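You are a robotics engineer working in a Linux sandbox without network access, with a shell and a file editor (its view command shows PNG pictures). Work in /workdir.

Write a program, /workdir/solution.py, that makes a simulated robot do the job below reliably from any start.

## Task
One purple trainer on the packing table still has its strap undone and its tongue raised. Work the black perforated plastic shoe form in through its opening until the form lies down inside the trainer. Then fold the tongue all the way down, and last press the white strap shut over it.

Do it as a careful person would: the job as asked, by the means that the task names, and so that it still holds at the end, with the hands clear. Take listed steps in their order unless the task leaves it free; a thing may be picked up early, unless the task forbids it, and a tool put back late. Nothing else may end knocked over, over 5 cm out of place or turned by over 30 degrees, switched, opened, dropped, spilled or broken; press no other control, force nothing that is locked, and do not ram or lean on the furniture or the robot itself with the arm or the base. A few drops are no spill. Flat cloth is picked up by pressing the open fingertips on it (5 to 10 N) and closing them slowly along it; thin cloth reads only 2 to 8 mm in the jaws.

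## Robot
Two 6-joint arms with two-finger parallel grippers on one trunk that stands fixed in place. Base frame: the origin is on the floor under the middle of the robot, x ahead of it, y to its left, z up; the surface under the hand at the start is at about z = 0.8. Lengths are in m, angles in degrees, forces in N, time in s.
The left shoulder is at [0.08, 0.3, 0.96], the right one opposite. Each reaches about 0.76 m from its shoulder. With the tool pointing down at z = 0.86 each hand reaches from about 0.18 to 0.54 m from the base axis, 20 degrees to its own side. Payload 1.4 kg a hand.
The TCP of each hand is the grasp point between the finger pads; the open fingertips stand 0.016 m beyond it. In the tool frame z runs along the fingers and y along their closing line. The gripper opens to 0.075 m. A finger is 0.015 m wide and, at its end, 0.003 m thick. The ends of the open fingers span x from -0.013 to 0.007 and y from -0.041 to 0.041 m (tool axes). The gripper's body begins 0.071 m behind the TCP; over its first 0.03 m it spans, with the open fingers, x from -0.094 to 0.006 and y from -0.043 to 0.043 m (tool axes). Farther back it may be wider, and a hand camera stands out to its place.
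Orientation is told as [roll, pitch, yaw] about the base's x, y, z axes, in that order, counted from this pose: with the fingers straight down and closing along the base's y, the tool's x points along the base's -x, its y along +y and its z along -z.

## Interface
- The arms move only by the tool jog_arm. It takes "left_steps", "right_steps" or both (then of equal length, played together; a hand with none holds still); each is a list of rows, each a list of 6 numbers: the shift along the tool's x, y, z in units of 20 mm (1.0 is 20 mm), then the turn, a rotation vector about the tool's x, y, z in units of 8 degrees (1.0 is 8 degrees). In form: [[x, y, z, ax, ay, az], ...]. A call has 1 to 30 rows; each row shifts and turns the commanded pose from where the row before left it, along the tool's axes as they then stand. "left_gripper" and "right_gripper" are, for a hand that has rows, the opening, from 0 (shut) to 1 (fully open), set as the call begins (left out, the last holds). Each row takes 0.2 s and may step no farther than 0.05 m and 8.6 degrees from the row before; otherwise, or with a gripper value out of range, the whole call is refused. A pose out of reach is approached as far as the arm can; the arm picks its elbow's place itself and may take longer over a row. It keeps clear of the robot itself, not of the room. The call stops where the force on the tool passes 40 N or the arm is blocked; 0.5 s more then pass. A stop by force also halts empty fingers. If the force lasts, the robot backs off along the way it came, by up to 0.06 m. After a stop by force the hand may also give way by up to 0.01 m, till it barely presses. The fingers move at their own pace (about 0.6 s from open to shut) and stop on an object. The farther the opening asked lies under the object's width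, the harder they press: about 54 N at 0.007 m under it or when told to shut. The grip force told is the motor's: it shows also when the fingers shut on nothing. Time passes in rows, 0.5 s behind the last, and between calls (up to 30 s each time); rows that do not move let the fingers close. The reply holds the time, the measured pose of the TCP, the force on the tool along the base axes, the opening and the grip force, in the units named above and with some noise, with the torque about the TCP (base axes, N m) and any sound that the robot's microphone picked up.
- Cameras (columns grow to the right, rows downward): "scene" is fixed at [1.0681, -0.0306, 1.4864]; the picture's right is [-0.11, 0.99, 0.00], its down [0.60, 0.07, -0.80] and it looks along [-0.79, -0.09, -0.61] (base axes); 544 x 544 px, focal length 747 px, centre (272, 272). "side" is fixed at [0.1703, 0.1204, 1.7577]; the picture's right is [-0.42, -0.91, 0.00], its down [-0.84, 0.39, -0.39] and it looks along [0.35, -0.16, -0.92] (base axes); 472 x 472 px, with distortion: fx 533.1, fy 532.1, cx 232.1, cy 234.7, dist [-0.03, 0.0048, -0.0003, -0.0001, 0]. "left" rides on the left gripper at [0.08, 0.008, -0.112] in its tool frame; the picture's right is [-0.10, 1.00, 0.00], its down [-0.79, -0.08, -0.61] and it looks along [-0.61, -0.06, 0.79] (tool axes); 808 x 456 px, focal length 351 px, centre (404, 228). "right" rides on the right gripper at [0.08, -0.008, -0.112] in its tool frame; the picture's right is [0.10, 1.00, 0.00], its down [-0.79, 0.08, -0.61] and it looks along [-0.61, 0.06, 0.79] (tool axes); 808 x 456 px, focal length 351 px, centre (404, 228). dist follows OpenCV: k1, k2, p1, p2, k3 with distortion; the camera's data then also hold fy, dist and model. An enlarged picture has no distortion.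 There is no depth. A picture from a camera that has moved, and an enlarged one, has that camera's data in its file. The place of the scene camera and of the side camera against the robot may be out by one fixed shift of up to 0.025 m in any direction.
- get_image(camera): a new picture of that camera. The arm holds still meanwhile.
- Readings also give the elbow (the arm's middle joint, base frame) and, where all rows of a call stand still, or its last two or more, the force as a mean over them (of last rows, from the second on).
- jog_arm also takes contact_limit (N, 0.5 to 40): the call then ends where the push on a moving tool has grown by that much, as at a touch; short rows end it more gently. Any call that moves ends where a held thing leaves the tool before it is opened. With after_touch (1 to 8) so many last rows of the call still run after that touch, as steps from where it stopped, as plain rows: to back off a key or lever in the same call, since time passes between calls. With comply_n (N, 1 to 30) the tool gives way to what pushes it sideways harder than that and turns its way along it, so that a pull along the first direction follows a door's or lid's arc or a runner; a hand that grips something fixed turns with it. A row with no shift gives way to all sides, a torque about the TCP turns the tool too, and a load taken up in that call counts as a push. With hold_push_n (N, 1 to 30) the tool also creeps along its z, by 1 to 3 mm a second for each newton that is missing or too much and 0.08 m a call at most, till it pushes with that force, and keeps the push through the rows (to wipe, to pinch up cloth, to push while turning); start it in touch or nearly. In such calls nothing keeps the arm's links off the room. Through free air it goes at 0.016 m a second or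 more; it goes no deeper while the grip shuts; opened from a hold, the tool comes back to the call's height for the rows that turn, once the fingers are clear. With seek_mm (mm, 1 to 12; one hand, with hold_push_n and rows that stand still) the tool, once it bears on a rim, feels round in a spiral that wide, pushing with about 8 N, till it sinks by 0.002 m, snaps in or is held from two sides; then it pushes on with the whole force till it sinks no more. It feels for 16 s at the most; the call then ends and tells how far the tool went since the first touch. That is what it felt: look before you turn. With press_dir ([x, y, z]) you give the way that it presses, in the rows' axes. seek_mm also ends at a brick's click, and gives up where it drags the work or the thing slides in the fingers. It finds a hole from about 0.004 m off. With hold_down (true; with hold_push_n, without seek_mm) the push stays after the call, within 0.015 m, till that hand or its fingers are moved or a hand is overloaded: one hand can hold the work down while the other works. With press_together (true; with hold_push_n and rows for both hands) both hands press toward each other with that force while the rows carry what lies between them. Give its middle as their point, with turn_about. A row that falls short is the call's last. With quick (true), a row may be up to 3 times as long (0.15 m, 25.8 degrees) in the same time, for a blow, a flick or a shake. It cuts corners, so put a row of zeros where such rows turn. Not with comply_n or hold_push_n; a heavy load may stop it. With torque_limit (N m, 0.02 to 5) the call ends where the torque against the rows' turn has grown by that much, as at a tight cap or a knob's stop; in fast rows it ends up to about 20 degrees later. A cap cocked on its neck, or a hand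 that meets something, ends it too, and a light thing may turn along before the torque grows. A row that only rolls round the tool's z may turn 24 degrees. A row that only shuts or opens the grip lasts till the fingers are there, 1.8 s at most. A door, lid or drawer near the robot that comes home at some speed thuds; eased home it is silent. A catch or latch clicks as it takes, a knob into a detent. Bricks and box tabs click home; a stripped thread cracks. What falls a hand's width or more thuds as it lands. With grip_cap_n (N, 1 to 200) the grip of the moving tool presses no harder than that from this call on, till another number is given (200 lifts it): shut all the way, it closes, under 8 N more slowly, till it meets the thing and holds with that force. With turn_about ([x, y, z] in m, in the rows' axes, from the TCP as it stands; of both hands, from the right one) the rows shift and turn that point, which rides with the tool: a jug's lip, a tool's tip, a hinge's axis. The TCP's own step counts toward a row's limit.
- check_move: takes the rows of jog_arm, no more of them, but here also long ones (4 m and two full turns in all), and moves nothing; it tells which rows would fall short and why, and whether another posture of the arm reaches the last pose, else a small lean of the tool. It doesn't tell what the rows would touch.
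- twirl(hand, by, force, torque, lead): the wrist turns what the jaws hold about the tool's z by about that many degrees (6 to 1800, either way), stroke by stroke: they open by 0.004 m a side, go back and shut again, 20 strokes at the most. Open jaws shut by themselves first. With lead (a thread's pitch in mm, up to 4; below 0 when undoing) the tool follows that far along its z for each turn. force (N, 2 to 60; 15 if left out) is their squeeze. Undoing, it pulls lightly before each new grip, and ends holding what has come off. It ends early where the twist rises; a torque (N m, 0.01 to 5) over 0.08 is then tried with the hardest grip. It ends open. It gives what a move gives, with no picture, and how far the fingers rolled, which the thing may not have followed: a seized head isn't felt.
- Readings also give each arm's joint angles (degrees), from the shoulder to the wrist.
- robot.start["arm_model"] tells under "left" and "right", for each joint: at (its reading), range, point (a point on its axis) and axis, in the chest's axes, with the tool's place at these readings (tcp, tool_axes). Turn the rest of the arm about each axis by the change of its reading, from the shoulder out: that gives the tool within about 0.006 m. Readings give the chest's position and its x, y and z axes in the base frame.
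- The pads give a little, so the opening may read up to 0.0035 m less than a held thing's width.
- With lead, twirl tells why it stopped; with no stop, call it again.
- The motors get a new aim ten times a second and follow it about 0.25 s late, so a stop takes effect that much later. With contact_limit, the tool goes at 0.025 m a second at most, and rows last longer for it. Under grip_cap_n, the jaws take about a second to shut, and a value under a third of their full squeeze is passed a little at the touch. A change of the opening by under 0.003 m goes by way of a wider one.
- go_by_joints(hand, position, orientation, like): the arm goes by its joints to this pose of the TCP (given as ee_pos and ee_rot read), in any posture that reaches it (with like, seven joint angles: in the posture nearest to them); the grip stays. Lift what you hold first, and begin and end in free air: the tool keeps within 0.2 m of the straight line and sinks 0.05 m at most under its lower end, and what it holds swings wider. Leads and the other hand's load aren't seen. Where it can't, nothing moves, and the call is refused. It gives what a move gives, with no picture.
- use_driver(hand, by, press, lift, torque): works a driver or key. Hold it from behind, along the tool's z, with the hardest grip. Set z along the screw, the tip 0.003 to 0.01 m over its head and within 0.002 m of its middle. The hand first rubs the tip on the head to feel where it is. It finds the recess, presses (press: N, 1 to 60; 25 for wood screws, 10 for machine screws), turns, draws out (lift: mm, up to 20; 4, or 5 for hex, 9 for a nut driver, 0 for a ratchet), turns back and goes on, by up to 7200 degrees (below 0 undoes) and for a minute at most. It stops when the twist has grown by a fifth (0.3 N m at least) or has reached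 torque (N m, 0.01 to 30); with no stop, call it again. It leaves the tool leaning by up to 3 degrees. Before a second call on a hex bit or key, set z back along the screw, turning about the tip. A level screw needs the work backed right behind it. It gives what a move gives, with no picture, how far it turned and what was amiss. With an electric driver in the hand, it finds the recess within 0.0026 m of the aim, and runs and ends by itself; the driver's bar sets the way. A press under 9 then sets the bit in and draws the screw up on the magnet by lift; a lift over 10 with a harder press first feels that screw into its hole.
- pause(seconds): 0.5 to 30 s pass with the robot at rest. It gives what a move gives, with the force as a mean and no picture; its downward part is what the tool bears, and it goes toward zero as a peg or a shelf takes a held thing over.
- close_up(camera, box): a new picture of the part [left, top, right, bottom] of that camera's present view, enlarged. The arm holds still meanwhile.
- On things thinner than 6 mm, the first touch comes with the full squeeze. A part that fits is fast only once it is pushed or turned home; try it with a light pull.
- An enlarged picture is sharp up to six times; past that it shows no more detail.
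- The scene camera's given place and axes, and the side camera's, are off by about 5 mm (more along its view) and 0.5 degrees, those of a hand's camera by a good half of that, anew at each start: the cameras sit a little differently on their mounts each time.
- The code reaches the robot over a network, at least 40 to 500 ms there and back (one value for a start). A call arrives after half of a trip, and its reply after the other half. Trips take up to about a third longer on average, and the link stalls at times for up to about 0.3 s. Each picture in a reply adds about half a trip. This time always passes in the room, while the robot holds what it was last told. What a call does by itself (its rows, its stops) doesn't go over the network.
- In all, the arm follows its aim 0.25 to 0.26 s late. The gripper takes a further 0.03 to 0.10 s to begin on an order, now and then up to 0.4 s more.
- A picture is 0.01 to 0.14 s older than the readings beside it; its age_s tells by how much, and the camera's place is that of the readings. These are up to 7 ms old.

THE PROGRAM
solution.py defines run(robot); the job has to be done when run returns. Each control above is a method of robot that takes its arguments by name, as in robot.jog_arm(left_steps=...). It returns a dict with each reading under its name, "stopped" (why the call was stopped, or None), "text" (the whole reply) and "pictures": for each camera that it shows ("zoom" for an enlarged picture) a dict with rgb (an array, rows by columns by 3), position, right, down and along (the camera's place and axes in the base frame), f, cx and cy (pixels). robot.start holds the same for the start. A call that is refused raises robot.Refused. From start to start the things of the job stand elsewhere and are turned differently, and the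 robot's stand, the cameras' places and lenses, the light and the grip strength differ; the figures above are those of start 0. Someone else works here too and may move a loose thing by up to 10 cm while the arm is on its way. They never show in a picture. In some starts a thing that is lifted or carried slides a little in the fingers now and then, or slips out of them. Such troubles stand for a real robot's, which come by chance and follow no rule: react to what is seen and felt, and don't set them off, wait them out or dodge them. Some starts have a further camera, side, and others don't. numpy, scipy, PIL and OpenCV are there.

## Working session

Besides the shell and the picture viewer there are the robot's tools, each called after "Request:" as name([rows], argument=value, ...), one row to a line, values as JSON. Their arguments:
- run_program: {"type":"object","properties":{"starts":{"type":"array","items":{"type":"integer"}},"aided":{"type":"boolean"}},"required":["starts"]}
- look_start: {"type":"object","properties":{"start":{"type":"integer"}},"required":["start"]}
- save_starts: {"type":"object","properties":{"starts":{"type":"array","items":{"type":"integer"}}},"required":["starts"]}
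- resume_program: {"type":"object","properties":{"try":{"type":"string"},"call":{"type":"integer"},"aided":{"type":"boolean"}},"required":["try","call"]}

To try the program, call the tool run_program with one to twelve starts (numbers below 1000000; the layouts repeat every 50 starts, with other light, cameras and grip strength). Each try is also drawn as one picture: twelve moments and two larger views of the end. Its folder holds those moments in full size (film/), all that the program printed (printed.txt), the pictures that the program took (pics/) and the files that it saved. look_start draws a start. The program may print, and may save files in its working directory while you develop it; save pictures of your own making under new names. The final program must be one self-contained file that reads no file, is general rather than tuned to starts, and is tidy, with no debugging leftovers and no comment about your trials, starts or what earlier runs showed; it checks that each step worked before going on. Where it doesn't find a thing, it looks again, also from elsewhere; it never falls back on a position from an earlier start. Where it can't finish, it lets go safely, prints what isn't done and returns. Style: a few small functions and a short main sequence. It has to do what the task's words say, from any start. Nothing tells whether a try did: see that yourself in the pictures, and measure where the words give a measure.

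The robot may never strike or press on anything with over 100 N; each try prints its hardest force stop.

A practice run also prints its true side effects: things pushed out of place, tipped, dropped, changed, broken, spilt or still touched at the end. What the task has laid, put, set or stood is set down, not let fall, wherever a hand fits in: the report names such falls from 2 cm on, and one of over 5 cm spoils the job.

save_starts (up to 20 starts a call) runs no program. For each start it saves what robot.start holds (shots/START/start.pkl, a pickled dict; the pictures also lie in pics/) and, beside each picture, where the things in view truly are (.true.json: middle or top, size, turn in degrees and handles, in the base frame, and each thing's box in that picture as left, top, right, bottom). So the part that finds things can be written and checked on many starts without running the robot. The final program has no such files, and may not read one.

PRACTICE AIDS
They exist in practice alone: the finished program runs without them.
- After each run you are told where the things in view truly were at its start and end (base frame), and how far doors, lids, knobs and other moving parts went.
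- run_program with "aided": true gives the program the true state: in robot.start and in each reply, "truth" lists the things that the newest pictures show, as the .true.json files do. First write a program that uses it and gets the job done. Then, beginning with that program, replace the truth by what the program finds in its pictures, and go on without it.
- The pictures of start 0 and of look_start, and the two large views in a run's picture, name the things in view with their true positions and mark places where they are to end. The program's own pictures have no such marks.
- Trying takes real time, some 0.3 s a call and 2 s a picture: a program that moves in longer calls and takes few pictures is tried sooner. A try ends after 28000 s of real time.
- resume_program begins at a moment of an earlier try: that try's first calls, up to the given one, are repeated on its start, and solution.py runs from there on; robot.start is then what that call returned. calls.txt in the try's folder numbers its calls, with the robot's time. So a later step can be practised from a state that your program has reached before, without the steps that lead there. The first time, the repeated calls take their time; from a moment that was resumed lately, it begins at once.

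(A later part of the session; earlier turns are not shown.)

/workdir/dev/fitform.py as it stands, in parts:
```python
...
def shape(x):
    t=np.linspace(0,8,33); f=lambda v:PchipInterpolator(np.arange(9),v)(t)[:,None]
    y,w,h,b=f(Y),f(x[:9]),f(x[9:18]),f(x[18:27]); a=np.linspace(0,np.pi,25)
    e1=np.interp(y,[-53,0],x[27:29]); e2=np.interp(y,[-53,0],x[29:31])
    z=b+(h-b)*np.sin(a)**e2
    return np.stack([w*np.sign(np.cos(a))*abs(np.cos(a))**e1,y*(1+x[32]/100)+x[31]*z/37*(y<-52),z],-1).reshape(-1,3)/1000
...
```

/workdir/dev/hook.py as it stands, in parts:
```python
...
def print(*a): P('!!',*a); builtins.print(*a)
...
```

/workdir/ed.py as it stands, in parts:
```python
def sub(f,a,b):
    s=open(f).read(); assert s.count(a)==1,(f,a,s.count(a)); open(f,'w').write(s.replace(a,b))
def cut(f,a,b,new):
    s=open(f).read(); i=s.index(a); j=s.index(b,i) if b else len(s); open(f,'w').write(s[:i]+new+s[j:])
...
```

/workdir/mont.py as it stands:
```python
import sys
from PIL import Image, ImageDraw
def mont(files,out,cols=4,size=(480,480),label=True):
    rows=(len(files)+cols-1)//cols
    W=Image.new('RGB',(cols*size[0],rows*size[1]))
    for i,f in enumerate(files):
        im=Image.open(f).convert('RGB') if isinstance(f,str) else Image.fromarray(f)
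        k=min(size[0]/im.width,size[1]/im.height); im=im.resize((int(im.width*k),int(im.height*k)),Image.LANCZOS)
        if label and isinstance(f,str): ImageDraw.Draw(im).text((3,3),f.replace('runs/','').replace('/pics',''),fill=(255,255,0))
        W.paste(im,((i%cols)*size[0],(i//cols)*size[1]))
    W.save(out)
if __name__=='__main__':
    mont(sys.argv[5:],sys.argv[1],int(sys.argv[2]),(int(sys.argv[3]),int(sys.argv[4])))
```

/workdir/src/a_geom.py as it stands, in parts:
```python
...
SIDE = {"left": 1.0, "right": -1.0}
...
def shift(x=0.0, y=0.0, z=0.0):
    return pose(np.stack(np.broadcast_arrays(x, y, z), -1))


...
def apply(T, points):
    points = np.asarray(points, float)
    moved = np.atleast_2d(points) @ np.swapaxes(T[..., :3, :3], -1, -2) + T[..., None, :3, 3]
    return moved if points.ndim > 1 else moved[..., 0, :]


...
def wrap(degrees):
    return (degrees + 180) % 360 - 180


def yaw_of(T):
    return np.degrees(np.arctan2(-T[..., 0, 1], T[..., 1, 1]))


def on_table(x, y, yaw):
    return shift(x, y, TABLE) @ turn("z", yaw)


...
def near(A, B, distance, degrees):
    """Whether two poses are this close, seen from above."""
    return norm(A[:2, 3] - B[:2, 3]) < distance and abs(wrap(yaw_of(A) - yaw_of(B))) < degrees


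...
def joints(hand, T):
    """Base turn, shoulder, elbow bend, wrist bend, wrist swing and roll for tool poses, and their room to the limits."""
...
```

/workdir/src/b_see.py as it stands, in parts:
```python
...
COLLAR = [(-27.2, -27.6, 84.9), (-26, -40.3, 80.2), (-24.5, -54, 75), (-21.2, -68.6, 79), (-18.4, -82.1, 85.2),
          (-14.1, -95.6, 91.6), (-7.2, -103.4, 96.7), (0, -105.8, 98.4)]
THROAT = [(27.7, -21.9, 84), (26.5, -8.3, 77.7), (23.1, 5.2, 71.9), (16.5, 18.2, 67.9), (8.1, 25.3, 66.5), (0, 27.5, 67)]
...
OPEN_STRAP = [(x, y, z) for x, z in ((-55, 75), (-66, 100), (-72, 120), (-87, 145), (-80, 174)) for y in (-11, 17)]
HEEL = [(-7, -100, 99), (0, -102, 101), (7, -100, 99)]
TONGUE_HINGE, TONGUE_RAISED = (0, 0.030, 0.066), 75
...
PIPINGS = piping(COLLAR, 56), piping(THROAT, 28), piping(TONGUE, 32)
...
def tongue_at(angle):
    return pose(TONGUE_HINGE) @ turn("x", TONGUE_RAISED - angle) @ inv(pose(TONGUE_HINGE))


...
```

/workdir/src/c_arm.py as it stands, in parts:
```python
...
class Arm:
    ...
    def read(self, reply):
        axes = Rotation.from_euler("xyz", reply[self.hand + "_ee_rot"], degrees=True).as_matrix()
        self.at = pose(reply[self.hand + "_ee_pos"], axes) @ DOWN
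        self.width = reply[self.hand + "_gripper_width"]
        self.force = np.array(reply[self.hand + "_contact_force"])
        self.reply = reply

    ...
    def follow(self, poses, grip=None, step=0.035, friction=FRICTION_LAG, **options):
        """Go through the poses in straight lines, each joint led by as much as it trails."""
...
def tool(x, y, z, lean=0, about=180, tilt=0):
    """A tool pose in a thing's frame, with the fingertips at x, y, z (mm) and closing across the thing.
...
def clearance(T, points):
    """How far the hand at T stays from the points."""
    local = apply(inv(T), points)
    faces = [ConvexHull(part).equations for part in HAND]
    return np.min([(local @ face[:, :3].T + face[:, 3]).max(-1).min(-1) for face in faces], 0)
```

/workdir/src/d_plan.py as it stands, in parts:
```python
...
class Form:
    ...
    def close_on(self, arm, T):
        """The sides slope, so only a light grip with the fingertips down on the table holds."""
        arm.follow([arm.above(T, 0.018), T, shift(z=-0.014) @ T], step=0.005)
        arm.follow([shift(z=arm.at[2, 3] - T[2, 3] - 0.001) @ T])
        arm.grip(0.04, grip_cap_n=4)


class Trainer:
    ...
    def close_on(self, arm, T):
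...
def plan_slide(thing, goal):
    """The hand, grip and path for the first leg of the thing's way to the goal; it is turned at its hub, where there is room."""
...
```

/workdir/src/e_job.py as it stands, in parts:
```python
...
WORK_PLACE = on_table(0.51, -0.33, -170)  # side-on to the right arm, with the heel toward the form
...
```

```bash
cd /workdir && cat src/c_arm.py src/d_plan.py
```

```text
# ---------------------------------------------------------------- moving

FINGER = np.array([(-9, 0, 16), (6, 0, 16), (6, 3, 16), (-9, 3, 16), (6, 8, -12), (6, 0, -58), (6, 25, -52),
                   (-94, 0, -48), (-94, 25, -52)]) / 1000  # tool frame, y counted from the pad
RAIL, BODY, CAMERA = (np.array([*product(*box)]) / 1000 for box in (
    ((-94, 6), (-63, 63), (-58, -100)), ((-94, 6), (-45, 45), (-100, -180)), ((6, 100), (-24, 24), (-100, -135))))
HAND = [np.concatenate([(FINGER + [0, 0.021, 0]) * [1, side, 1] for side in (-1, 1)]), RAIL, BODY, CAMERA]
FINGERTIPS = (-0.002, 0, 0.016)
CLEAR = TABLE + 0.2
FRICTION_LAG = np.array([0.2, 0.62, 0.33, 0.28, 0.25, 0.24])  # degrees by which each joint trails its command
GRAVITY_LAG = np.array([0, -0.15, 0, 0, 0, 0])
OPEN = 0.075


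class Arm:
    """One arm: at is the pose that it reads, aim the pose last asked of it and sent the command that went with that."""

    def __init__(self, robot, hand):
        self.robot, self.hand = robot, hand
        self.read(robot.start)
        self.aim = self.sent = self.at
        self.camera = inv(self.at) @ View(robot.start["pictures"][hand]).camera

    def read(self, reply):
        axes = Rotation.from_euler("xyz", reply[self.hand + "_ee_rot"], degrees=True).as_matrix()
        self.at = pose(reply[self.hand + "_ee_pos"], axes) @ DOWN
        self.width = reply[self.hand + "_gripper_width"]
        self.force = np.array(reply[self.hand + "_contact_force"])
        self.reply = reply

    def send(self, rows, grip, **options):
        """Play the rows; False if the arm was stopped on the way."""
        if grip is not None:
            options[self.hand + "_gripper"] = float(np.clip(grip / OPEN, 0, 1))
        for first in range(0, len(rows), 30):
            self.read(self.robot.jog_arm(**{self.hand + "_steps": rows[first:first + 30].tolist()}, **options))
            if self.reply["stopped"]:
                self.aim = self.sent = self.at
                return False
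        return True

    def posture(self, T):
        """The joint angles for T, with the fingers leaning outward by as little as the reach demands."""
        across = unit(np.cross(T[:3, 3] - shoulder(self.hand), (0, 0, 1)))
        q, room = joints(self.hand, pose(T[:3, 3], (spin(np.outer(np.arange(25), across)) @ T)[:, :3, :3]))
        if room.max() < 0:
            raise Unfinished("a place is out of the arm's reach")
        return q[np.argmax(room >= min(2, room.max()))]

    def follow(self, poses, grip=None, step=0.035, friction=FRICTION_LAG, **options):
        """Go through the poses in straight lines, each joint led by as much as it trails."""
        q = [joints(self.hand, self.at)[0]] + [self.posture(T) for T in stepped([self.at, *poses], step, 6.5)[1:]]
        heading, line = np.zeros(6), [self.sent]
        for before, after in zip(q, q[1:]):
            heading = np.clip(heading + (after - before) / 0.12, -1, 1)
            line.append(tool_poses(self.hand, np.clip(after + heading * friction + GRAVITY_LAG, JOINT_LOW, JOINT_HIGH)))
        self.aim, self.sent = tool_poses(self.hand, q[-1]), line[-1]
        line = stepped(line, 0.049, 8.5)
        return self.send(np.array([gap(np.eye(4), T) for T in inv(line[:-1]) @ line[1:]]) / ([0.02] * 3 + [8] * 3), grip, **options)

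    def reach(self, T, grip=None, step=0.035):
        """Go straight to T, and correct by the friction that the joints have shown."""
        if self.follow([T], grip, step) and norm(gap(self.at, T)[:3]) > 0.0015:
            lag = abs(joints(self.hand, self.sent)[0] - joints(self.hand, self.at)[0] - GRAVITY_LAG)
            self.follow([T], friction=np.clip(lag, 0.6 * FRICTION_LAG, 2 * FRICTION_LAG))

    def travel(self, T, grip=None, pace=6):
        """Go up, across above everything on the table, and down to T."""
        here, there = joints(self.hand, self.at)[0], self.posture(T)
        q = np.linspace(here, there, int(norm(there - here) / 15) + 2)
        for _ in range(4):
            q[:, 1] -= 110 * np.maximum(CLEAR - apply(tool_poses(self.hand, q), np.concatenate(HAND))[..., 2].min(1), 0)
        q = np.r_[[here], q, [there]]
        length = np.r_[0, np.cumsum(norm(np.diff(q, axis=0) * [2, 2, 2, 1, 1, 1], axis=1))]
        at = np.linspace(0, length[-1], int(length[-1] / pace) + 2)[1:]
        return self.follow(tool_poses(self.hand, np.stack([np.interp(at, length, c) for c in q.T], -1)), grip)

    def above(self, T, height):
        """T, lifted by about this height by the shoulder alone."""
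        return tool_poses(self.hand, self.posture(T) - [0, 115 * height, 0, 0, 0, 0])

    def grip(self, width, **options):
        self.send(np.zeros((2, 6)), width, **options)
        self.send(np.zeros((2, 6)), None)

    def tips(self, T):
        """Where the fingertips are in the frame T (mm)."""
        return 1000 * apply(inv(T) @ self.at, FINGERTIPS)

    def look(self):
        view = View(self.robot.get_image(camera=self.hand)["pictures"][self.hand])
        self.at = view.camera @ inv(self.camera)
        for side in (-1, 1):
            view.hide(self.at, (FINGER + [0, self.width / 2, 0]) * [1, side, 1])
        view.hide(self.at, RAIL)
        return view

    def park(self, outward=40):
        """Fold back, high up, with the camera looking out over the table."""
        T = tool_poses(self.hand, np.array([outward * SIDE[self.hand], -18, 95, 78, 0, 0]))
        if norm(gap(self.at, T)[:3]) > 0.03:
            self.travel(T)


def tool(x, y, z, lean=0, about=180, tilt=0):
    """A tool pose in a thing's frame, with the fingertips at x, y, z (mm) and closing across the thing.

    The fingers lean away from the hand's camera, which is at the thing's back (about 0) or front (180); tilt is sideways.
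    """
    return (shift(x / 1000, y / 1000, z / 1000) @ turn("z", about) @ turn("y", tilt) @ turn("x", lean)
            @ turn("z", 90) @ DOWN @ inv(pose(FINGERTIPS)))


def clearance(T, points):
    """How far the hand at T stays from the points."""
    local = apply(inv(T), points)
    faces = [ConvexHull(part).equations for part in HAND]
    return np.min([(local @ face[:, :3].T + face[:, 3]).max(-1).min(-1) for face in faces], 0)


# ---------------------------------------------------------------- the two things

class Form:
    name, middle = "shoe form", (0, 0, 0.015)
    rests = np.eye(4), shift(z=0.009) @ turn("x", -11) @ turn("y", 180) @ shift(z=-0.018)  # upright, on its back
    hub = on_table(0.51, 0.05, 0)
    jaws, held = 0.072, (0.043, 0.06)
    pose = None

    def shade(self, view, T):
        return view.black(T)

    def outline(self, eye):
        return form_outline(eye)

    def grips(self):
        """Grips across the widest part, and what each costs."""
        lean, about, tilt = np.mgrid[-20:41:10, 0:181:180, -20:21:5].reshape(3, -1)
        height = 8 * abs(np.sin(np.radians(lean))) + 36 * abs(np.sin(np.radians(tilt)))
        return tool(0, 3, height, lean, about, tilt), (lean / 30) ** 2 + (tilt / 5) ** 2

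    def close_on(self, arm, T):
        """The sides slope, so only a light grip with the fingertips down on the table holds."""
        arm.follow([arm.above(T, 0.018), T, shift(z=-0.014) @ T], step=0.005)
        arm.follow([shift(z=arm.at[2, 3] - T[2, 3] - 0.001) @ T])
        arm.grip(0.04, grip_cap_n=4)


class Trainer:
    name, middle = "trainer", (0, -0.03, 0.07)
    rests = (np.eye(4),)
    hub = on_table(0.52, -0.25, 0)
    jaws, held = 0.04, (0.003, 0.022)
    pose = home = None
    tongue, strap_shut = TONGUE_RAISED, False

    def shade(self, view, T):
        return view.purple()

    def outline(self, eye):
        return trainer_outline(eye, self.tongue)

    def grips(self):
        """Pinches along either side of the collar that keep clear of tongue, strap and heel, and what each costs."""
        lean, about, askew, side, y = np.mgrid[0:56:5, 0:181:180, -20:21:5, -1:2:2, -80:-31:8].reshape(5, -1)
        rim_x, rim_y, rim_z = np.transpose(COLLAR[::-1])
        grips = tool(side * (2 - np.interp(y, rim_y, rim_x)), y, np.interp(y, rim_y, rim_z) - 12,
                     lean, about + side * y / 7, askew + side * np.where(about, 12, -12))
        others = np.array(HEEL if self.strap_shut else HEEL + OPEN_STRAP) / 1000
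        free = clearance(grips, np.r_[apply(tongue_at(self.tongue), PIPINGS[2][0]), others])
        cost = ((lean - 20) / 20) ** 2 + (askew / 8) ** 2 + ((y + 52) / 25) ** 2 + (0.008 / np.maximum(free, 0.001)) ** 2
        return grips[free > 0.002], cost[free > 0.002]

    def close_on(self, arm, T):
        arm.follow([shift(z=0.025) @ T, shift(z=-0.003) @ T], step=0.006)
        if arm.at[2, 3] > T[2, 3] + 0.012:
            raise Unfinished("a finger came down on the trainer")
        arm.grip(0, grip_cap_n=15)
        if self.home is None:
            self.home = flat(self.pose)


def share_out(fits, cost):
    """Divide a path among grips, given where each fits: the total cost, the first grip and the step where it lets go."""
    total, onward, end = 0, np.full(len(cost), np.inf), np.zeros(len(cost), int)
    for step in range(fits.shape[1] - 1, 0, -1):
        total = min(total, 100 * (fits.shape[1] - 1 - step))
        end[total < onward] = step
        onward = np.where(fits[:, step] & fits[:, step - 1], np.minimum(onward, total) + cost / 30, np.inf)
        total = (onward + cost).min() + 3
    first = (onward + cost).argmin()
    return total, first, end[first]


def plan_slide(thing, goal):
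    """The hand, grip and path for the first leg of the thing's way to the goal; it is turned at its hub, where there is room."""
    start, (grips, cost) = flat(thing.pose), thing.grips()
    shorter, plans = wrap(yaw_of(goal) - yaw_of(start)), []
    for angle in (shorter, shorter - np.copysign(360, shorter)):
        turning = on_table(*thing.hub[:2, 3], yaw_of(start) + np.linspace(0, angle, 4))
        path = stepped([start, goal] if near(start, goal, 0.06, 30) else [start, *turning, goal], 0.015, 6)
        room = np.concatenate([joints(hand, path @ grips[:, None])[1] for hand in SIDE])
        total, first, end = share_out(room > 8, np.tile(cost, 2))
        plans.append((total + len(path) / 20, list(SIDE)[first // len(grips)], grips[first % len(grips)], path[:end + 1]))
    total, *plan = min(plans, key=lambda plan: plan[0])
    if np.isinf(total):
        raise Unfinished(f"the {thing.name} is out of reach")
    return plan
```

```bash
cd /workdir && cat src/e_job.py; cat mk.sh dev/hook.py dev/dbg.py lg.sh ins.sh last.sh ed.py
```

```text
# ---------------------------------------------------------------- finding things and sliding them about

class Cell:
    """The robot's arms and what is known of the two things."""

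    def __init__(self, robot):
        self.robot = robot
        self.left, self.right = Arm(robot, "left"), Arm(robot, "right")
        self.form, self.trainer = Form(), Trainer()

    def park(self, but=None):
        for arm in (self.left, self.right):
            if arm is not but:
                arm.park()

    def views(self):
        """Pictures of the table from one place after another."""
        self.park()
        for camera in ("side", "scene"):
            if camera in self.robot.start["pictures"]:
                yield View(self.robot.get_image(camera=camera)["pictures"][camera])
        for arm, outward in ((self.right, 0), (self.right, -35), (self.left, -10), (self.left, -45)):
            self.park(but=arm)
            arm.park(outward)
            yield arm.look()


def find(cell, thing):
    for view in cell.views():
        share, T = search(view, thing)
        if share > 0.62:
            thing.pose = T
            return
    raise Unfinished(f"the {thing.name} is nowhere to be seen")


def look_at(arm, thing):
    """Correct the thing's pose by the hand's camera, which also takes out the hand's own error."""
    guesses = [flat(thing.pose) @ shift(z=z) @ turn("z", yaw) for z in (0, -0.008, 0.008) for yaw in (0, -10, 10)]
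    view = arm.look()
    confirm(thing, *fit(view, thing, guesses, 0.035, LOOSE))
    return view


def look_again(view, thing, enough=0.5):
    """The same for a hand that stands much as it did at the last look."""
    confirm(thing, *fit(view, thing, [thing.pose], 0.008, LEVEL), enough)


def confirm(thing, share, T, enough=0.6):
    thing.pose = T if share > enough else None
    if thing.pose is None:
        raise Unfinished(f"the {thing.name} is not where it was")


def drag(arm, thing, grip, path):
    """Take hold of the thing, slide it along the path and let go."""
    arm.travel(arm.above(thing.pose @ grip, 0.06), thing.jaws)
    look_at(arm, thing)
    arm.reach(arm.above(thing.pose @ grip, 0.035))
    look_again(arm.look(), thing)
    thing.close_on(arm, thing.pose @ grip)
    held, hold = inv(arm.at) @ thing.pose, inv(flat(thing.pose)) @ arm.at
    if thing.held[0] < arm.width < thing.held[1]:
        arm.follow(path[1:] @ hold, step=0.02)
    thing.pose = arm.at @ held
    arm.grip(thing.jaws, grip_cap_n=200)
    arm.follow([arm.above(arm.at, 0.05)], step=0.01)
    look_at(arm, thing)


def bring(cell, thing, goal, distance, degrees):
    """Slide the thing over the table till it is this close to the goal."""
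    if thing.pose is None:
        find(cell, thing)
    for _ in range(6):
        if near(thing.pose, goal, distance, degrees):
            return
        hand, grip, path = plan_slide(thing, goal)
        arm = getattr(cell, hand)
        cell.park(but=arm)
        drag(arm, thing, grip, path)
    raise Unfinished(f"the {thing.name} does not get to its place")


# ---------------------------------------------------------------- the job

WORK_PLACE = on_table(0.51, -0.33, -170)  # side-on to the right arm, with the heel toward the form
PICK_PLACE = on_table(0.505, -0.08, -146)
WALL_GRIP = tool(-17, -43, 4, -35, 194)  # on the form's left wall, with one finger inside its open end
ROLLED = shift(x=-0.016, y=0.005) @ turn("y", -16) @ shift(x=0.016)  # how the form gives way to that pinch
IN_HAND = np.array([0.004, 0.004, 0.004, 8, 8, 8])

# The form's way in the trainer's frame: x, y, z of its nose (mm) and how far the nose points down.
CARRY = [(-20, -150, 30, 0), (-35, -145, 120, 15), (-45, -50, 120, 35)]
ENTRY = [(0, -50, 115, 42), (0, -48, 94, 48), (0, -10, 51, 45), (0, 7, 35, 42), (0, 22, 24, 38), (0, 42, 19, 30)]

# Fingertip paths in the trainer's frame, as arguments of tool().
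VIEWPOINT = (0, 10, 195, 5)
SEAT = [(0, -22, 140, 20), (0, -38, 100, 20), (0, -36, 65, 20), (0, -30, 25, 20)]
TONGUE_SWEEP = [(0, 72, 170, 10), (0, 72, 118, 10), (0, 25, 118, 10), (0, 5, 110, 10), (0, -9, 98, 10), (0, -12, 60, 10)]
STRAP_SWEEP = [(-50, -35, 195, 20), (-110, -35, 175, 20, 180, -26), (-114, 3, 135, 20, 180, -26), (-50, 3, 123, 20, 180, -15),
               (-30, 3, 118, 20, 180, -12), (-10, 3, 108, 20, 180, -9), (12, 3, 92, 20, 180, -6), (16, 3, 52, 20, 180, -6)]


def trace(cell, points, step=0.006):
    if not cell.right.follow([cell.trainer.pose @ tool(*point) for point in points], step=step):
        raise Unfinished("the arm was stopped: " + cell.right.reply["stopped"])


def press(cell, points, width):
    """Sweep the fingertips through the points and come back to the viewpoint; the height (mm) at which they met resistance."""
    cell.right.grip(width, grip_cap_n=200)
    trace(cell, points[:1], 0.02)
    trace(cell, points[1:])
    height = cell.right.tips(cell.trainer.pose)[2]
    x, y, _, *leans = points[-1]
    trace(cell, [(x, y, 135, *leans), VIEWPOINT], 0.012)
    return height


def survey(cell):
    """Have the trainer at the work place; the right hand's view down on it."""
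    arm, trainer = cell.right, cell.trainer
    bring(cell, trainer, WORK_PLACE, 0.03, 12)
    cell.park(but=arm)
    arm.travel(trainer.pose @ tool(*VIEWPOINT), OPEN)
    view = look_at(arm, trainer)
    if not near(trainer.pose, WORK_PLACE, 0.03, 12):
        raise Unfinished("the trainer is not at the work place")
    return view


def pick_form(arm, form):
    """Slip a finger into the form's open end, along the table, and pinch its wall."""
    behind = shift(0.006, -0.026) @ WALL_GRIP
    arm.travel(arm.above(form.pose @ WALL_GRIP, 0.06), 0.02)
    look_at(arm, form)
    arm.reach(arm.above(form.pose @ behind, 0.012))
    look_again(arm.look(), form)
    arm.follow([shift(z=-0.012) @ form.pose @ behind], step=0.005)
    level = shift(z=arm.at[2, 3] - (form.pose @ behind)[2, 3]) @ form.pose
    arm.follow([level @ behind, level @ WALL_GRIP], step=0.004)
    arm.grip(0, grip_cap_n=200)


def grip_seen(arm, form):
    """The hand's view, and the tool's pose in the frame of the form that it holds."""
    view = arm.look()
    share, T = fit(view, form, [arm.at @ inv(WALL_GRIP) @ ROLLED], 0.012, IN_HAND)
    P('held', mm(gap(np.eye(4), WALL_GRIP @ inv(arm.at) @ T)))
    if share < 0.7:
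        raise Unfinished("the shoe form has slipped in the fingers")
    view.hide(T, SHELL)
    return view, inv(T) @ arm.at


def lead_form(cell, points, grip, step):
    poses = [cell.trainer.pose @ pose(np.divide(nose, 1000)) @ turn("x", -pitch) @ shift(y=-0.0535) @ grip for *nose, pitch in points]
    if not cell.right.follow(poses, step=step):
        raise Unfinished("the arm was stopped: " + cell.right.reply["stopped"])


def insert_form(cell):
    arm, form, trainer = cell.right, cell.form, cell.trainer
    survey(cell)
    bring(cell, form, PICK_PLACE, 0.025, 8)
    cell.park(but=arm)
    pick_form(arm, form)
    form.pose = None
    lead_form(cell, CARRY, inv(ROLLED) @ WALL_GRIP, 0.015)
    view, grip = grip_seen(arm, form)
    look_again(view, trainer, 0.35)
    lead_form(cell, ENTRY, grip, 0.005)
    arm.grip(0.01)
    lead_form(cell, [(0, 22, 34, 36), (0, 5, 70, 45)], grip, 0.004)
    P('seat', press(cell, SEAT, 0.016))


def fold_tongue(cell):
    survey(cell)
    P('tongue', press(cell, TONGUE_SWEEP, 0.02))
    cell.trainer.tongue = 0


def press_strap(cell):
    survey(cell)
    P('strap', press(cell, STRAP_SWEEP, 0))
    cell.trainer.strap_shut = True
    survey(cell)


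def put_trainer_back(cell):
    if cell.trainer.home is not None:
        bring(cell, cell.trainer, cell.trainer.home, 0.02, 12)


def attempt(step, cell, tries=4):
    """Do the step; after a mishap let go, back off and begin it anew."""
    for _ in range(tries):
        try:
            step(cell)
            return True
        except Unfinished as mishap:
            print(f"{step.__name__}: {mishap}")
            for arm in (cell.left, cell.right):
                arm.grip(arm.width + 0.015)
            cell.park()
    return False


def run(robot):
    cell = Cell(robot)
    steps = [insert_form, fold_tongue, press_strap]
    while steps and attempt(steps[0], cell):
        steps.pop(0)
    if not attempt(put_trainer_back, cell):
        steps.append(put_trainer_back)
    cell.park()
    if steps:
        print("Not done:", ", ".join(step.__name__ for step in steps))
#!/bin/bash
cat /workdir/src/*.py /workdir/dev/dbg.py "$@" > /workdir/solution.py
python3 -m py_compile /workdir/solution.py

# ---- debug hooks
_last={}
print0=print
import builtins
def P(*a): builtins.print(*a, file=_log, flush=True)
def print(*a): P('!!',*a); builtins.print(*a)
_send=Arm.send
import sys
def _send2(self,rows,grip,**o):
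    ok=_send(self,rows,grip,**o); _last['r']=self.reply
    f=sys._getframe(1); names=[]
    while f and len(names)<3: names.append(f.f_code.co_name); f=f.f_back
    if 'park' in names and ok: return ok
    if names[0]=='grip' and grip is not None: return ok
    st=state(self.reply); 
    if st!=_last.get('st') or not ok or names[0]=='grip':
        c=_last.get('cell'); tip=self.tips(c.trainer.pose).round() if 'trace' in names and c.trainer.pose is not None else mm(gap(self.aim,self.at))[:3]
        P('%.0fs'%self.reply['time_s'],self.hand[0],'<'.join(n for n in names if n!='follow'),tip,'w%.0f'%(self.width*1e3),'F%.0f'%self.force[2],(self.reply['stopped'] or '')[:70],'|',st if st!=_last.get('st') else '')
    _last['st']=st
    return ok
Arm.send=_send2
_fit=fit
def fit(view,thing,guesses,reach,spread,least=.4):
    s,T=_fit(view,thing,guesses,reach,spread,least)
    t=truth(_last.get('r',{}),'form' if 'form' in thing.name else 'right trainer')
    P('   see',thing.name,'%.2f'%s,mm(gap(tpose(t),T)) if t else (T[:3,3].round(3),yaw_of(T).round(),T[2,2].round(2)))
    save(draw(view,thing.outline,T),thing.name[-4:]); return s,T
_init=Cell.__init__
def _init2(self,robot):
    arms(robot); _init(self,robot); _last['cell']=self
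Cell.__init__=_init2
import pickle, time
_log = open('log.txt', 'w')
np.set_printoptions(suppress=True, linewidth=200, precision=3)
def P(*a): print(*a, file=_log, flush=True)
def mm(g): return (g*[1000,1000,1000,1,1,1]).round(1)
def truth(r, name):
    ts = [t for t in r.get('truth',[]) if name in t['name']]
    if len(ts)>1:
        s=[t for t in r['truth'] if 'right trainer' in t['name']]
        if s: ts.sort(key=lambda t:norm(np.subtract(t['centre'],s[0]['centre'])))
    return ts[0] if ts else None
def tpose(t): return on_table(t['centre'][0],t['centre'][1],t['yaw'])
def state(r):
    s,f,t,st=[truth(r,n) for n in ('right trainer','form','tongue','loop strap')]
    o=''
    if s: o+='shoe %s %s t%s'%(s['centre'],s['yaw'],s['tilt'])
    if f and s: o+=' form %s y%.0f t%s %s'%((apply(inv(tpose(s)),f['centre'])*1000).round(),wrap(f['yaw']-s['yaw']),f['tilt'],f['foot_top_z'])
    elif f: o+=' formW %s y%s t%s'%(f['centre'],f['yaw'],f['tilt'])
    for n,k in (('tongue','tg'),('loop strap','st'),('strap end','se'),('outer side','co'),('inner side','ci')):
        t=truth(r,n)
        if t and abs(t['now']-{'tg':75,'st':88,'se':70.4}.get(k,0))>.3: o+=' %s %s'%(k,t['now'])
    return o
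_n=[0]
def zoom(robot,c,cam='scene',rad=.16,name=''):
    if cam not in robot.start['pictures']: return None
    v=View(robot.start['pictures'][cam]); T=pose(c); u=v.pixels(T,[0,0,0]); n=v.rgb.shape[0]; w=min(n,int(2*rad*v.scale(T)))
    a=np.clip(u-w/2,0,n-w).astype(int)
    r=robot.close_up(camera=cam,box=[int(a[0]),int(a[1]),int(a[0])+w,int(a[1])+w])
    save(r['pictures']['zoom']['rgb'],cam+name); return r
def save(im,name=''):
    _n[0]+=1; cv2.imwrite('d%02d_%s.png'%(_n[0],name),np.asarray(im).astype(np.uint8)[...,::-1])
def draw(view,outline,T,im=None,col=(255,0,0)):
    if im is None:
        im=view.rgb.astype(np.uint8).copy(); im[view.hidden>0,2]=120
    for u in view.drawn(outline,T)[1]: cv2.circle(im,tuple(np.clip(u,-999,2000).round().astype(int).tolist()),1,col,-1)
    return im

def rep(a,n):
    P('%.0fs'%a.reply['time_s'],n,'lag',mm(gap(a.aim,a.at))[:3],'w',a.width,'F',a.force.round(),(a.reply['stopped'] or '')[:70],'|',state(a.reply))
def seeform(a,F,F0=None):
    v=a.look(); sh=v.black(F); s,F1=slide(v,sh,form_outline,F,.03); b,F2=snap(v,sh,form_outline,F1,F,np.array([.01,.01,.01,3,3,3]))
    P('form %.2f %.2f'%(s,b),mm(gap(F if F0 is None else F0,F2))); save(draw(v,form_outline,F2),'f'); return F2
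def seeshoe(a,S,S0=None,G=None,tongue=75):
    v=a.look(); ol=lambda e:trainer_outline(e,tongue)
    if G is not None: v.hide(a.at@inv(G),SHELL)
    sh=v.purple(); s,S1=slide(v,sh,ol,S,.03); b,S2=snap(v,sh,ol,S1,S,np.array([.01,.01,.01,3,3,3]))
    P('shoe %.2f %.2f'%(s,b),mm(gap(S if S0 is None else S0,S2))); save(draw(v,ol,S2),'s'); return S2
def seeheld(a,G):
    v=a.look(); H=a.at@inv(G); b,H=snap(v,v.black(H),form_outline,H,H,np.array([.005,.005,.005,5,5,5])); save(draw(v,form_outline,H),'h'); P('held',b,mm(gap(G,inv(H)@a.at)))
def go(a,T,**k):
    a.reach(T,**k)
def arms(robot):
    s=robot.start
    for c in ('scene','side','left','right'):
        try:
            if c not in s['pictures']: s['pictures'].update(robot.get_image(camera=c)['pictures'])
        except robot.Refused: pass
    return Arm(robot,'left'),Arm(robot,'right')
def mv(a,T,**k): return a.follow([T],**k)
#!/bin/bash
# lg.sh run start [all]
sed 's/ t0 / /g; s/\[0.799, 0.83[67]\]//; s/<close_on//; s/<insert_form//; s/<attempt//; s/<ready_trainer//; s/<put_trainer_back//; s/stopped in row [0-9]* (\w* hand)//; s/; the comma.*|/|/; s/  */ /g; s/\. / /g; s/\.\]/]/g; s/\[ /[/g; s/ se [-0-9.]*//; s/shoe form/form/; s/, 0.852\]/]/; s/0\.\([0-9][0-9]\)/.\1/g; s/\.0 / /g; s/,//g' /workdir/runs/$1_start$2/log.txt
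#!/bin/bash
for d in /workdir/runs/$1_start*; do s=${d##*start}; echo "== $s"; /workdir/lg.sh $1 $s | awk '/^held/{print; n=1; next} n>0{print; n--; next} /!!|lead_form|pick_form|^seat|^tongue|^strap/{print}' | sed 's/| shoe [^f]*form/|/; s/\(\.[0-9]\)[0-9]\{5,\}/\1/'; /workdir/lg.sh $1 $s | grep shoe | tail -1 | cut -d'|' -f2; done
#!/bin/bash
d=$(ls -d /workdir/runs/* | tail -1); cat $d/log.txt | sed 's/array//g'; f=$(ls $d/d*.png 2>/dev/null| tail -${1:-14}); [ -n "$f" ] && cd /workdir && python3 mont.py pics/a.png 7 250 266 $(echo $f | sed 's#/workdir/##g')
def sub(f,a,b):
    s=open(f).read(); assert s.count(a)==1,(f,a,s.count(a)); open(f,'w').write(s.replace(a,b))
def cut(f,a,b,new):
    s=open(f).read(); i=s.index(a); j=s.index(b,i) if b else len(s); open(f,'w').write(s[:i]+new+s[j:])
A,B,C,D,J=['/workdir/src/'+n for n in ('a_geom.py','b_see.py','c_arm.py','d_plan.py','e_job.py')]
```

```bash
cd /workdir && cat dev/t8.py && cat dev/common.py && time python3 dev/t8.py
```

```text
exec(open('dev/common.py').read())
def seq(t,a,b):
    t.pose=a; s=''
    for k in range(5):
        if near(t.pose,b,.02,8): break
        try: h,G,path=plan_slide(t,b)
        except Unfinished: return s+'X'
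        gs,c=t.grips(); cost=c[abs(gs-G).sum((1,2)).argmin()]
        s+=h[0]+('%d'%min(9,cost) if cost>=3 else ''); t.pose=path[-1]
    return s
f=Form()
for x,y in ((.42,.05),(.56,0),(.61,0),(.61,.26),(.66,.1),(.62,-.15)):
    print('%.2f %5.2f'%(x,y),''.join(' %-6s'%seq(f,on_table(x,y,yaw),PICK_PLACE) for yaw in range(-180,180,30)))
t=Trainer(); t0=time.time()
for shut in (0,1):
  t.strap_shut=shut; t.tongue=0 if shut else 75; g=Trainer.grips(t); t.grips=lambda:g; print(len(g[1]))
  for x,y in ((.45,-.1),(.52,-.03),(.57,-.15),(.6,-.05),(.62,-.2),(.645,-.12),(.66,-.05)):
    print('%.2f %5.2f'%(x,y),''.join(' %-6s'%seq(t,*[on_table(x,y,yaw),WORK_PLACE][::1-2*shut]) for yaw in range(-180,180,30)))
print(time.time()-t0)
import glob,sys,pickle,json,time
sys.path.insert(0,'/workdir')
from mont import mont
for _f in sorted(glob.glob('/workdir/src/*.py')): exec(compile(open(_f).read(),_f,'exec'))
np.set_printoptions(suppress=True,linewidth=200,precision=3)
def truth(r, name):
    ts = [t for t in r['truth'] if name in t['name']]
    return ts[0] if ts else None
def tpose(t): return on_table(t['centre'][0],t['centre'][1],t['yaw'])
def mm(g): return (g*[1000,1000,1000,1,1,1]).round(1)
def draw(view,outline,T,im=None,col=(255,0,0)):
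    im=view.rgb.astype(np.uint8).copy() if im is None else im
    for u in view.drawn(outline,T)[1]: cv2.circle(im,tuple(np.clip(u,-999,2000).round().astype(int).tolist()),1,col,-1)
    return im
0.42  0.05  l      l      l      l      l      lr     ll     ll     ll     ll     ll     lr    
0.56  0.00  l      l      l      l      l      rl     ll     ll     ll     rl     rl     rl    
0.61  0.00  l9l    l      l      l      rl     rl     l9l    ll     ll     rl     rl     rl    
0.61  0.26  l4l    l      l      l      l      ll     l4l    ll     ll     ll     ll     ll    
0.66  0.10  l9l    l5     l      l      l5l    X      l9ll   llr    ll     ll     l5l    X     
0.62 -0.15  r5l    r5l    rl     rl     rl     rl     r5l    r5ll   rl     rl     rl     rl    
1227
0.45 -0.10  r      r      r      r      r      r      r      r      r      r      r      r     
0.52 -0.03  r      r      r      r      r      r      rr     rr     rr     rr     r      r     
0.57 -0.15  r      r      r      r      r      r      rr     rr     rr     r      r      r     
0.60 -0.05  lr     lr     r      r      r      r      rr     r6r    r6r    r6r    r4     r3r   
0.62 -0.20  r      r      r      r      r      r      rr     rr     rr     r      r      r     
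0.65 -0.12  r6r    r3     r      r      r      r      rr     X      r6r    X      r7r    r5    
0.66 -0.05  X      lr     r      r      r      rr     r5r    X      X      X      X      r9r   
354
0.45 -0.10  r      r      r      r      r      r      r3     r      r      r      r      r     
0.52 -0.03  r3     r      r      r      r      r      r3     rr     rr     rr3    r3     r3    
0.57 -0.15  r3     r      r      r      r      r      rr     rr     rr     r3     r3     r3    
0.60 -0.05  r9     rl     r      r      r      r      rr     rr9    rr9    rr9    rr9X   rr9   
0.62 -0.20  r6     r      r      r      r      r      rr     rr6    rr5    rr9    r5     r5    
0.65 -0.12  r9     r6     r      r      r      rr     rr4    rr9    rr9    rr9X   rr9X   rr9   
0.66 -0.05  r9X    rrrrr  r6     r      r      rr4    rr9    rr9X   rr9X   rr9r9r9r9 rr9r9r9r9 rr9X  
19.714205741882324
real	0m22.868s
user	0m21.573s
sys	0m1.040s
```

```bash
cd /workdir && cat > dev/t9.py <<'E'
exec(open('dev/common.py').read())
t=Trainer()
def grips(self,L,Ask,Y):
    lean, about, askew, side, y = np.mgrid[0:L+1:5, 0:181:180, -Ask:Ask+1:5, -1:2:2, -80:Y+1:8].reshape(5, -1)
    rim_x, rim_y, rim_z = np.transpose(COLLAR[::-1]+[(-a,b,c) for a,b,c in THROAT])
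    grips = tool(side * (2 - np.interp(y, rim_y, rim_x)), y, np.interp(y, rim_y, rim_z) - 12,
                 lean, about + side * y / 7, askew + side * np.where(about, 12, -12))
    others = np.array(HEEL if self.strap_shut else HEEL + OPEN_STRAP) / 1000
    free = clearance(grips, np.r_[apply(tongue_at(self.tongue), PIPINGS[2][0]), others])
    k=free>.002
    return grips[k],np.c_[lean,about,askew,side,y,free*1000][k]
for shut in (0,1):
  t.strap_shut=shut; t.tongue=0 if shut else 75
  for L,Ask,Y in ((55,20,-32),(55,20,-16),(55,30,-24),(65,30,-24)):
    g,par=grips(t,L,Ask,Y); print(shut,L,Ask,Y,len(g))
    for x,y in ((.645,-.12),(.66,-.05)):
        o=''
        for yaw in range(-180,180,30):
            r=np.array([joints(h,on_table(x,y,yaw)@g)[1] for h in SIDE]).max(0); o+=' %4.0f'%r.max()
            if yaw==90: p=par[r.argmax()]
        print('  ',x,y,o,p)
E
python3 dev/t9.py
```

```text
0 55 20 -32 1227
   0.645 -0.12    30   42   69   81   81   73   44   -4    9   -0   35   52 [ 35.    180.     10.      1.    -40.      3.499]
   0.66 -0.05     5   48   60   73   77   71   31  -33  -28  -33   -8   14 [ 55.    180.    -20.      1.    -72.      2.408]
0 55 20 -16 1608
   0.645 -0.12    30   42   69   81   81   73   44   -3    9   -0   35   52 [ 35.    180.     10.      1.    -40.      3.499]
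   0.66 -0.05     5   52   60   73   77   71   31  -33  -28  -33   -8   14 [ 55.    180.    -20.      1.    -72.      2.408]
0 55 30 -24 1957
   0.645 -0.12    52   47   69   81   82   73   44   15    9   -0   45   70 [ 35.    180.     10.      1.    -40.      3.499]
   0.66 -0.05    34   66   62   78   77   71   47  -13  -28  -15   -1   35 [ 55.    180.    -30.      1.    -64.      4.127]
0 65 30 -24 1989
   0.645 -0.12    52   63   69   81   82   73   44   15    9   -0   45   70 [ 35.    180.     10.      1.    -40.      3.499]
   0.66 -0.05    35   66   67   78   77   71   47  -13  -28  -15   -1   35 [ 55.    180.    -30.      1.    -64.      4.127]
1 55 20 -32 354
   0.645 -0.12     9   42   67   78   80   68   47   10   12  -10  -14   11 [ 45.    180.     20.     -1.    -80.      5.944]
   0.66 -0.05   -11   48   59   71   77   55   24  -24  -23  -41  -55  -29 [ 45.    180.     20.     -1.    -80.      5.944]
1 55 20 -16 354
   0.645 -0.12     9   42   67   78   80   68   47   10   12  -10  -14   11 [ 45.    180.     20.     -1.    -80.      5.944]
   0.66 -0.05   -11   48   59   71   77   55   24  -24  -23  -41  -55  -29 [ 45.    180.     20.     -1.    -80.      5.944]
1 55 30 -24 582
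   0.645 -0.12    51   47   69   80   81   72   47   48   63   32   25   61 [ 55.    180.     30.     -1.    -80.      2.655]
   0.66 -0.05    26   66   62   78   77   67   50   17   28    2  -15   19 [ 55.    180.     30.     -1.    -80.      2.655]
1 65 30 -24 582
   0.645 -0.12    51   47   69   80   81   72   47   48   63   32   25   61 [ 55.    180.     30.     -1.    -80.      2.655]
   0.66 -0.05    26   66   62   78   77   67   50   17   28    2  -15   19 [ 55.    180.     30.     -1.    -80.      2.655]
```

```bash
cd /workdir && cat > /tmp/e.py <<'E'
from ed import *
cut(D,'''        """Pinches along either''','''    def close_on(self, arm, T):
        arm.follow([shift(z=0.025)''','''        """Pinches on the collar that keep clear of tongue, strap and heel, or on the raised tongue, and what each costs."""
        lean, about, askew, side, y = np.mgrid[0:56:5, 0:181:180, -25:26:5, -1:2:2, -80:-31:8].reshape(5, -1)
        rim_x, rim_y, rim_z = np.transpose(COLLAR[::-1])
        grips = tool(side * (2 - np.interp(y, rim_y, rim_x)), y, np.interp(y, rim_y, rim_z) - 12,
                     lean, about + side * y / 7, askew + side * np.where(about, 12, -12))
        others = np.array(HEEL if self.strap_shut else HEEL + OPEN_STRAP) / 1000
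        free = clearance(grips, np.r_[apply(tongue_at(self.tongue), PIPINGS[2][0]), others])
        cost = ((lean - 20) / 20) ** 2 + (askew / 8) ** 2 + ((y + 52) / 25) ** 2 + (0.008 / np.maximum(free, 0.001)) ** 2
        grips, cost = grips[free > 0.002], cost[free > 0.002]
        if self.tongue == TONGUE_RAISED:
            return np.r_[grips, tool(0, 42, 121, 0, [90, -90], [18, -18])], np.r_[cost, 7, 7]
        return grips, cost

''')
sub(D,"total = min(total, 100 * (fits.shape[1] - 1 - step))","total = min(total, 4 * (fits.shape[1] - 1 - step) ** 3)")
sub(J,"cell.trainer.home, 0.02, 12)","cell.trainer.home, 0.033, 15)")
E
python3 /tmp/e.py 2>&1 || (cp /tmp/e.py e_.py && python3 e_.py); sed -i 's/if near(t.pose,b,.02,8): break/if near(t.pose,b,.03,8): break/' dev/t8.py; python3 dev/t8.py | tail -16; ./mk.sh dev/hook.py
```

```text
0.45 -0.10  r      r      r      r      r      r      r      r      r      r      r      r     
0.52 -0.03  r      r      r      r      r      r      rr     rr     rr     rr     r      r     
0.57 -0.15  r      r      r      r      r      r      rr     rr     rr     r      r      r     
0.60 -0.05  lr     lr     r      r      r      r      rr     r6r    r6r    r6r    r4     r3r   
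0.62 -0.20  r      r      r      r      r      r      rr     rr     rr     r      r      r     
0.65 -0.12  r6r    r3     r      r      r      r      rr     r9r    r6r    r7r    r7r    r5    
0.66 -0.05  l9r    lr     r      r      r      rr     r5r    X      X      X      X      r9r   
460
0.45 -0.10  r      r      r      r      r      r      r3     r      r      r      r      r     
0.52 -0.03  r3     r      r      r      r      r      r3     rr     rr     r3     r3     r3    
0.57 -0.15  r3     r      r      r      r      r      rr     rr     rr     r3     r3     r3    
0.60 -0.05  r6     rl     r      r      r      r      rr     rr7    rr6    rr9    r3r3r3r3r3 rr9   
0.62 -0.20  r6     r      r      r      r      r      rr     rr6    rr5    rr4    r5     r5    
0.65 -0.12  r9     r4     r      r      r      rr     rr4    rr9    rr9    rrrrr  rrrrr  rr9   
0.66 -0.05  rrrrr  rrrrr  r4     r      r      rr4    rr6    rr9    rrrrr  rrrrr  r3r3r3r3r3 r3r3r3r3r3
24.49465823173523
```

```bash
cd /workdir && cat > e_.py <<'E'
from ed import *
cut(D,'''    def grips(self):
        """Pinches on the collar''','''    def close_on(self, arm, T):
        arm.follow([shift(z=0.025)''','''    def grips(self):
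        """Pinches on the collar that keep clear of tongue, strap and heel, or on the raised tongue, and what each costs."""
        lean, about, askew, side, y = np.mgrid[0:56:5, 0:181:180, -25:26:5, -1:2:2, -80:-31:8].reshape(5, -1)
        rim_x, rim_y, rim_z = np.transpose(COLLAR[::-1])
        grips = tool(side * (2 - np.interp(y, rim_y, rim_x)), y, np.interp(y, rim_y, rim_z) - 12,
                     lean, about + side * y / 7, askew + side * np.where(about, 12, -12))
        others = np.array(HEEL if self.strap_shut else HEEL + OPEN_STRAP) / 1000
        free = clearance(grips, np.r_[apply(tongue_at(self.tongue), PIPINGS[2][0]), others])
        cost = ((lean - 20) / 20) ** 2 + (askew / 8) ** 2 + ((y + 52) / 25) ** 2 + (0.008 / np.maximum(free, 0.001)) ** 2
        grips, cost = grips[free > 0.002], cost[free > 0.002]
        if self.tongue == TONGUE_RAISED:
            lean, side = np.mgrid[-30:31:15, -1:2:2].reshape(2, -1)
            grips, cost = np.r_[grips, tool(0, 42, 121, lean, 90 * side, 22 * side)], np.r_[cost, 7 + (lean / 20) ** 2]
        return grips, cost

''')
E
python3 e_.py; cat > dev/t9.py <<'E'
exec(open('dev/common.py').read())
t=Trainer()
for shut,L in ((0,[(.645,-.12,90),(.66,-.05,30),(.66,-.05,60),(.66,-.05,90),(.66,-.05,120)]),(1,[(.6,-.05,120),(.645,-.12,90),(.645,-.12,120),(.66,-.05,-150)])):
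  t.strap_shut=shut; t.tongue=0 if shut else 75; g=Trainer.grips(t); t.grips=lambda:g
  for p in L:
    a,b=[on_table(*p),WORK_PLACE][::1-2*shut]; t.pose=a; o=''
    for k in range(4):
        if near(t.pose,b,.033,12): break
        try: h,G,path=plan_slide(t,b)
        except Unfinished: o+='X'; break
        t.pose=path[-1]; o+=' %s c%.0f d%.0f a%.0f;'%(h[0],g[1][abs(g[0]-G).sum((1,2)).argmin()],1000*norm((t.pose-b)[:2,3]),wrap(yaw_of(t.pose)-yaw_of(b)))
    print(shut,p,o)
E
python3 dev/t9.py
```

```text
0 (0.645, -0.12, 90)  r c7 d129 a-100; r c1 d0 a0;
0 (0.66, -0.05, 30) X
0 (0.66, -0.05, 60) X
0 (0.66, -0.05, 90)  r c8 d134 a-100; r c1 d0 a0;
0 (0.66, -0.05, 120) X
1 (0.6, -0.05, 120)  r c3 d72 a0; r c3 d72 a0; r c3 d72 a0; r c3 d72 a0;
1 (0.645, -0.12, 90)  r c2 d139 a0; r c2 d125 a0; r c2 d125 a0; r c2 d125 a0;
1 (0.645, -0.12, 120)  r c2 d125 a0; r c2 d125 a0; r c2 d125 a0; r c2 d125 a0;
1 (0.66, -0.05, -150)  r c2 d115 a0; r c2 d115 a0; r c2 d115 a0; r c2 d115 a0;
```

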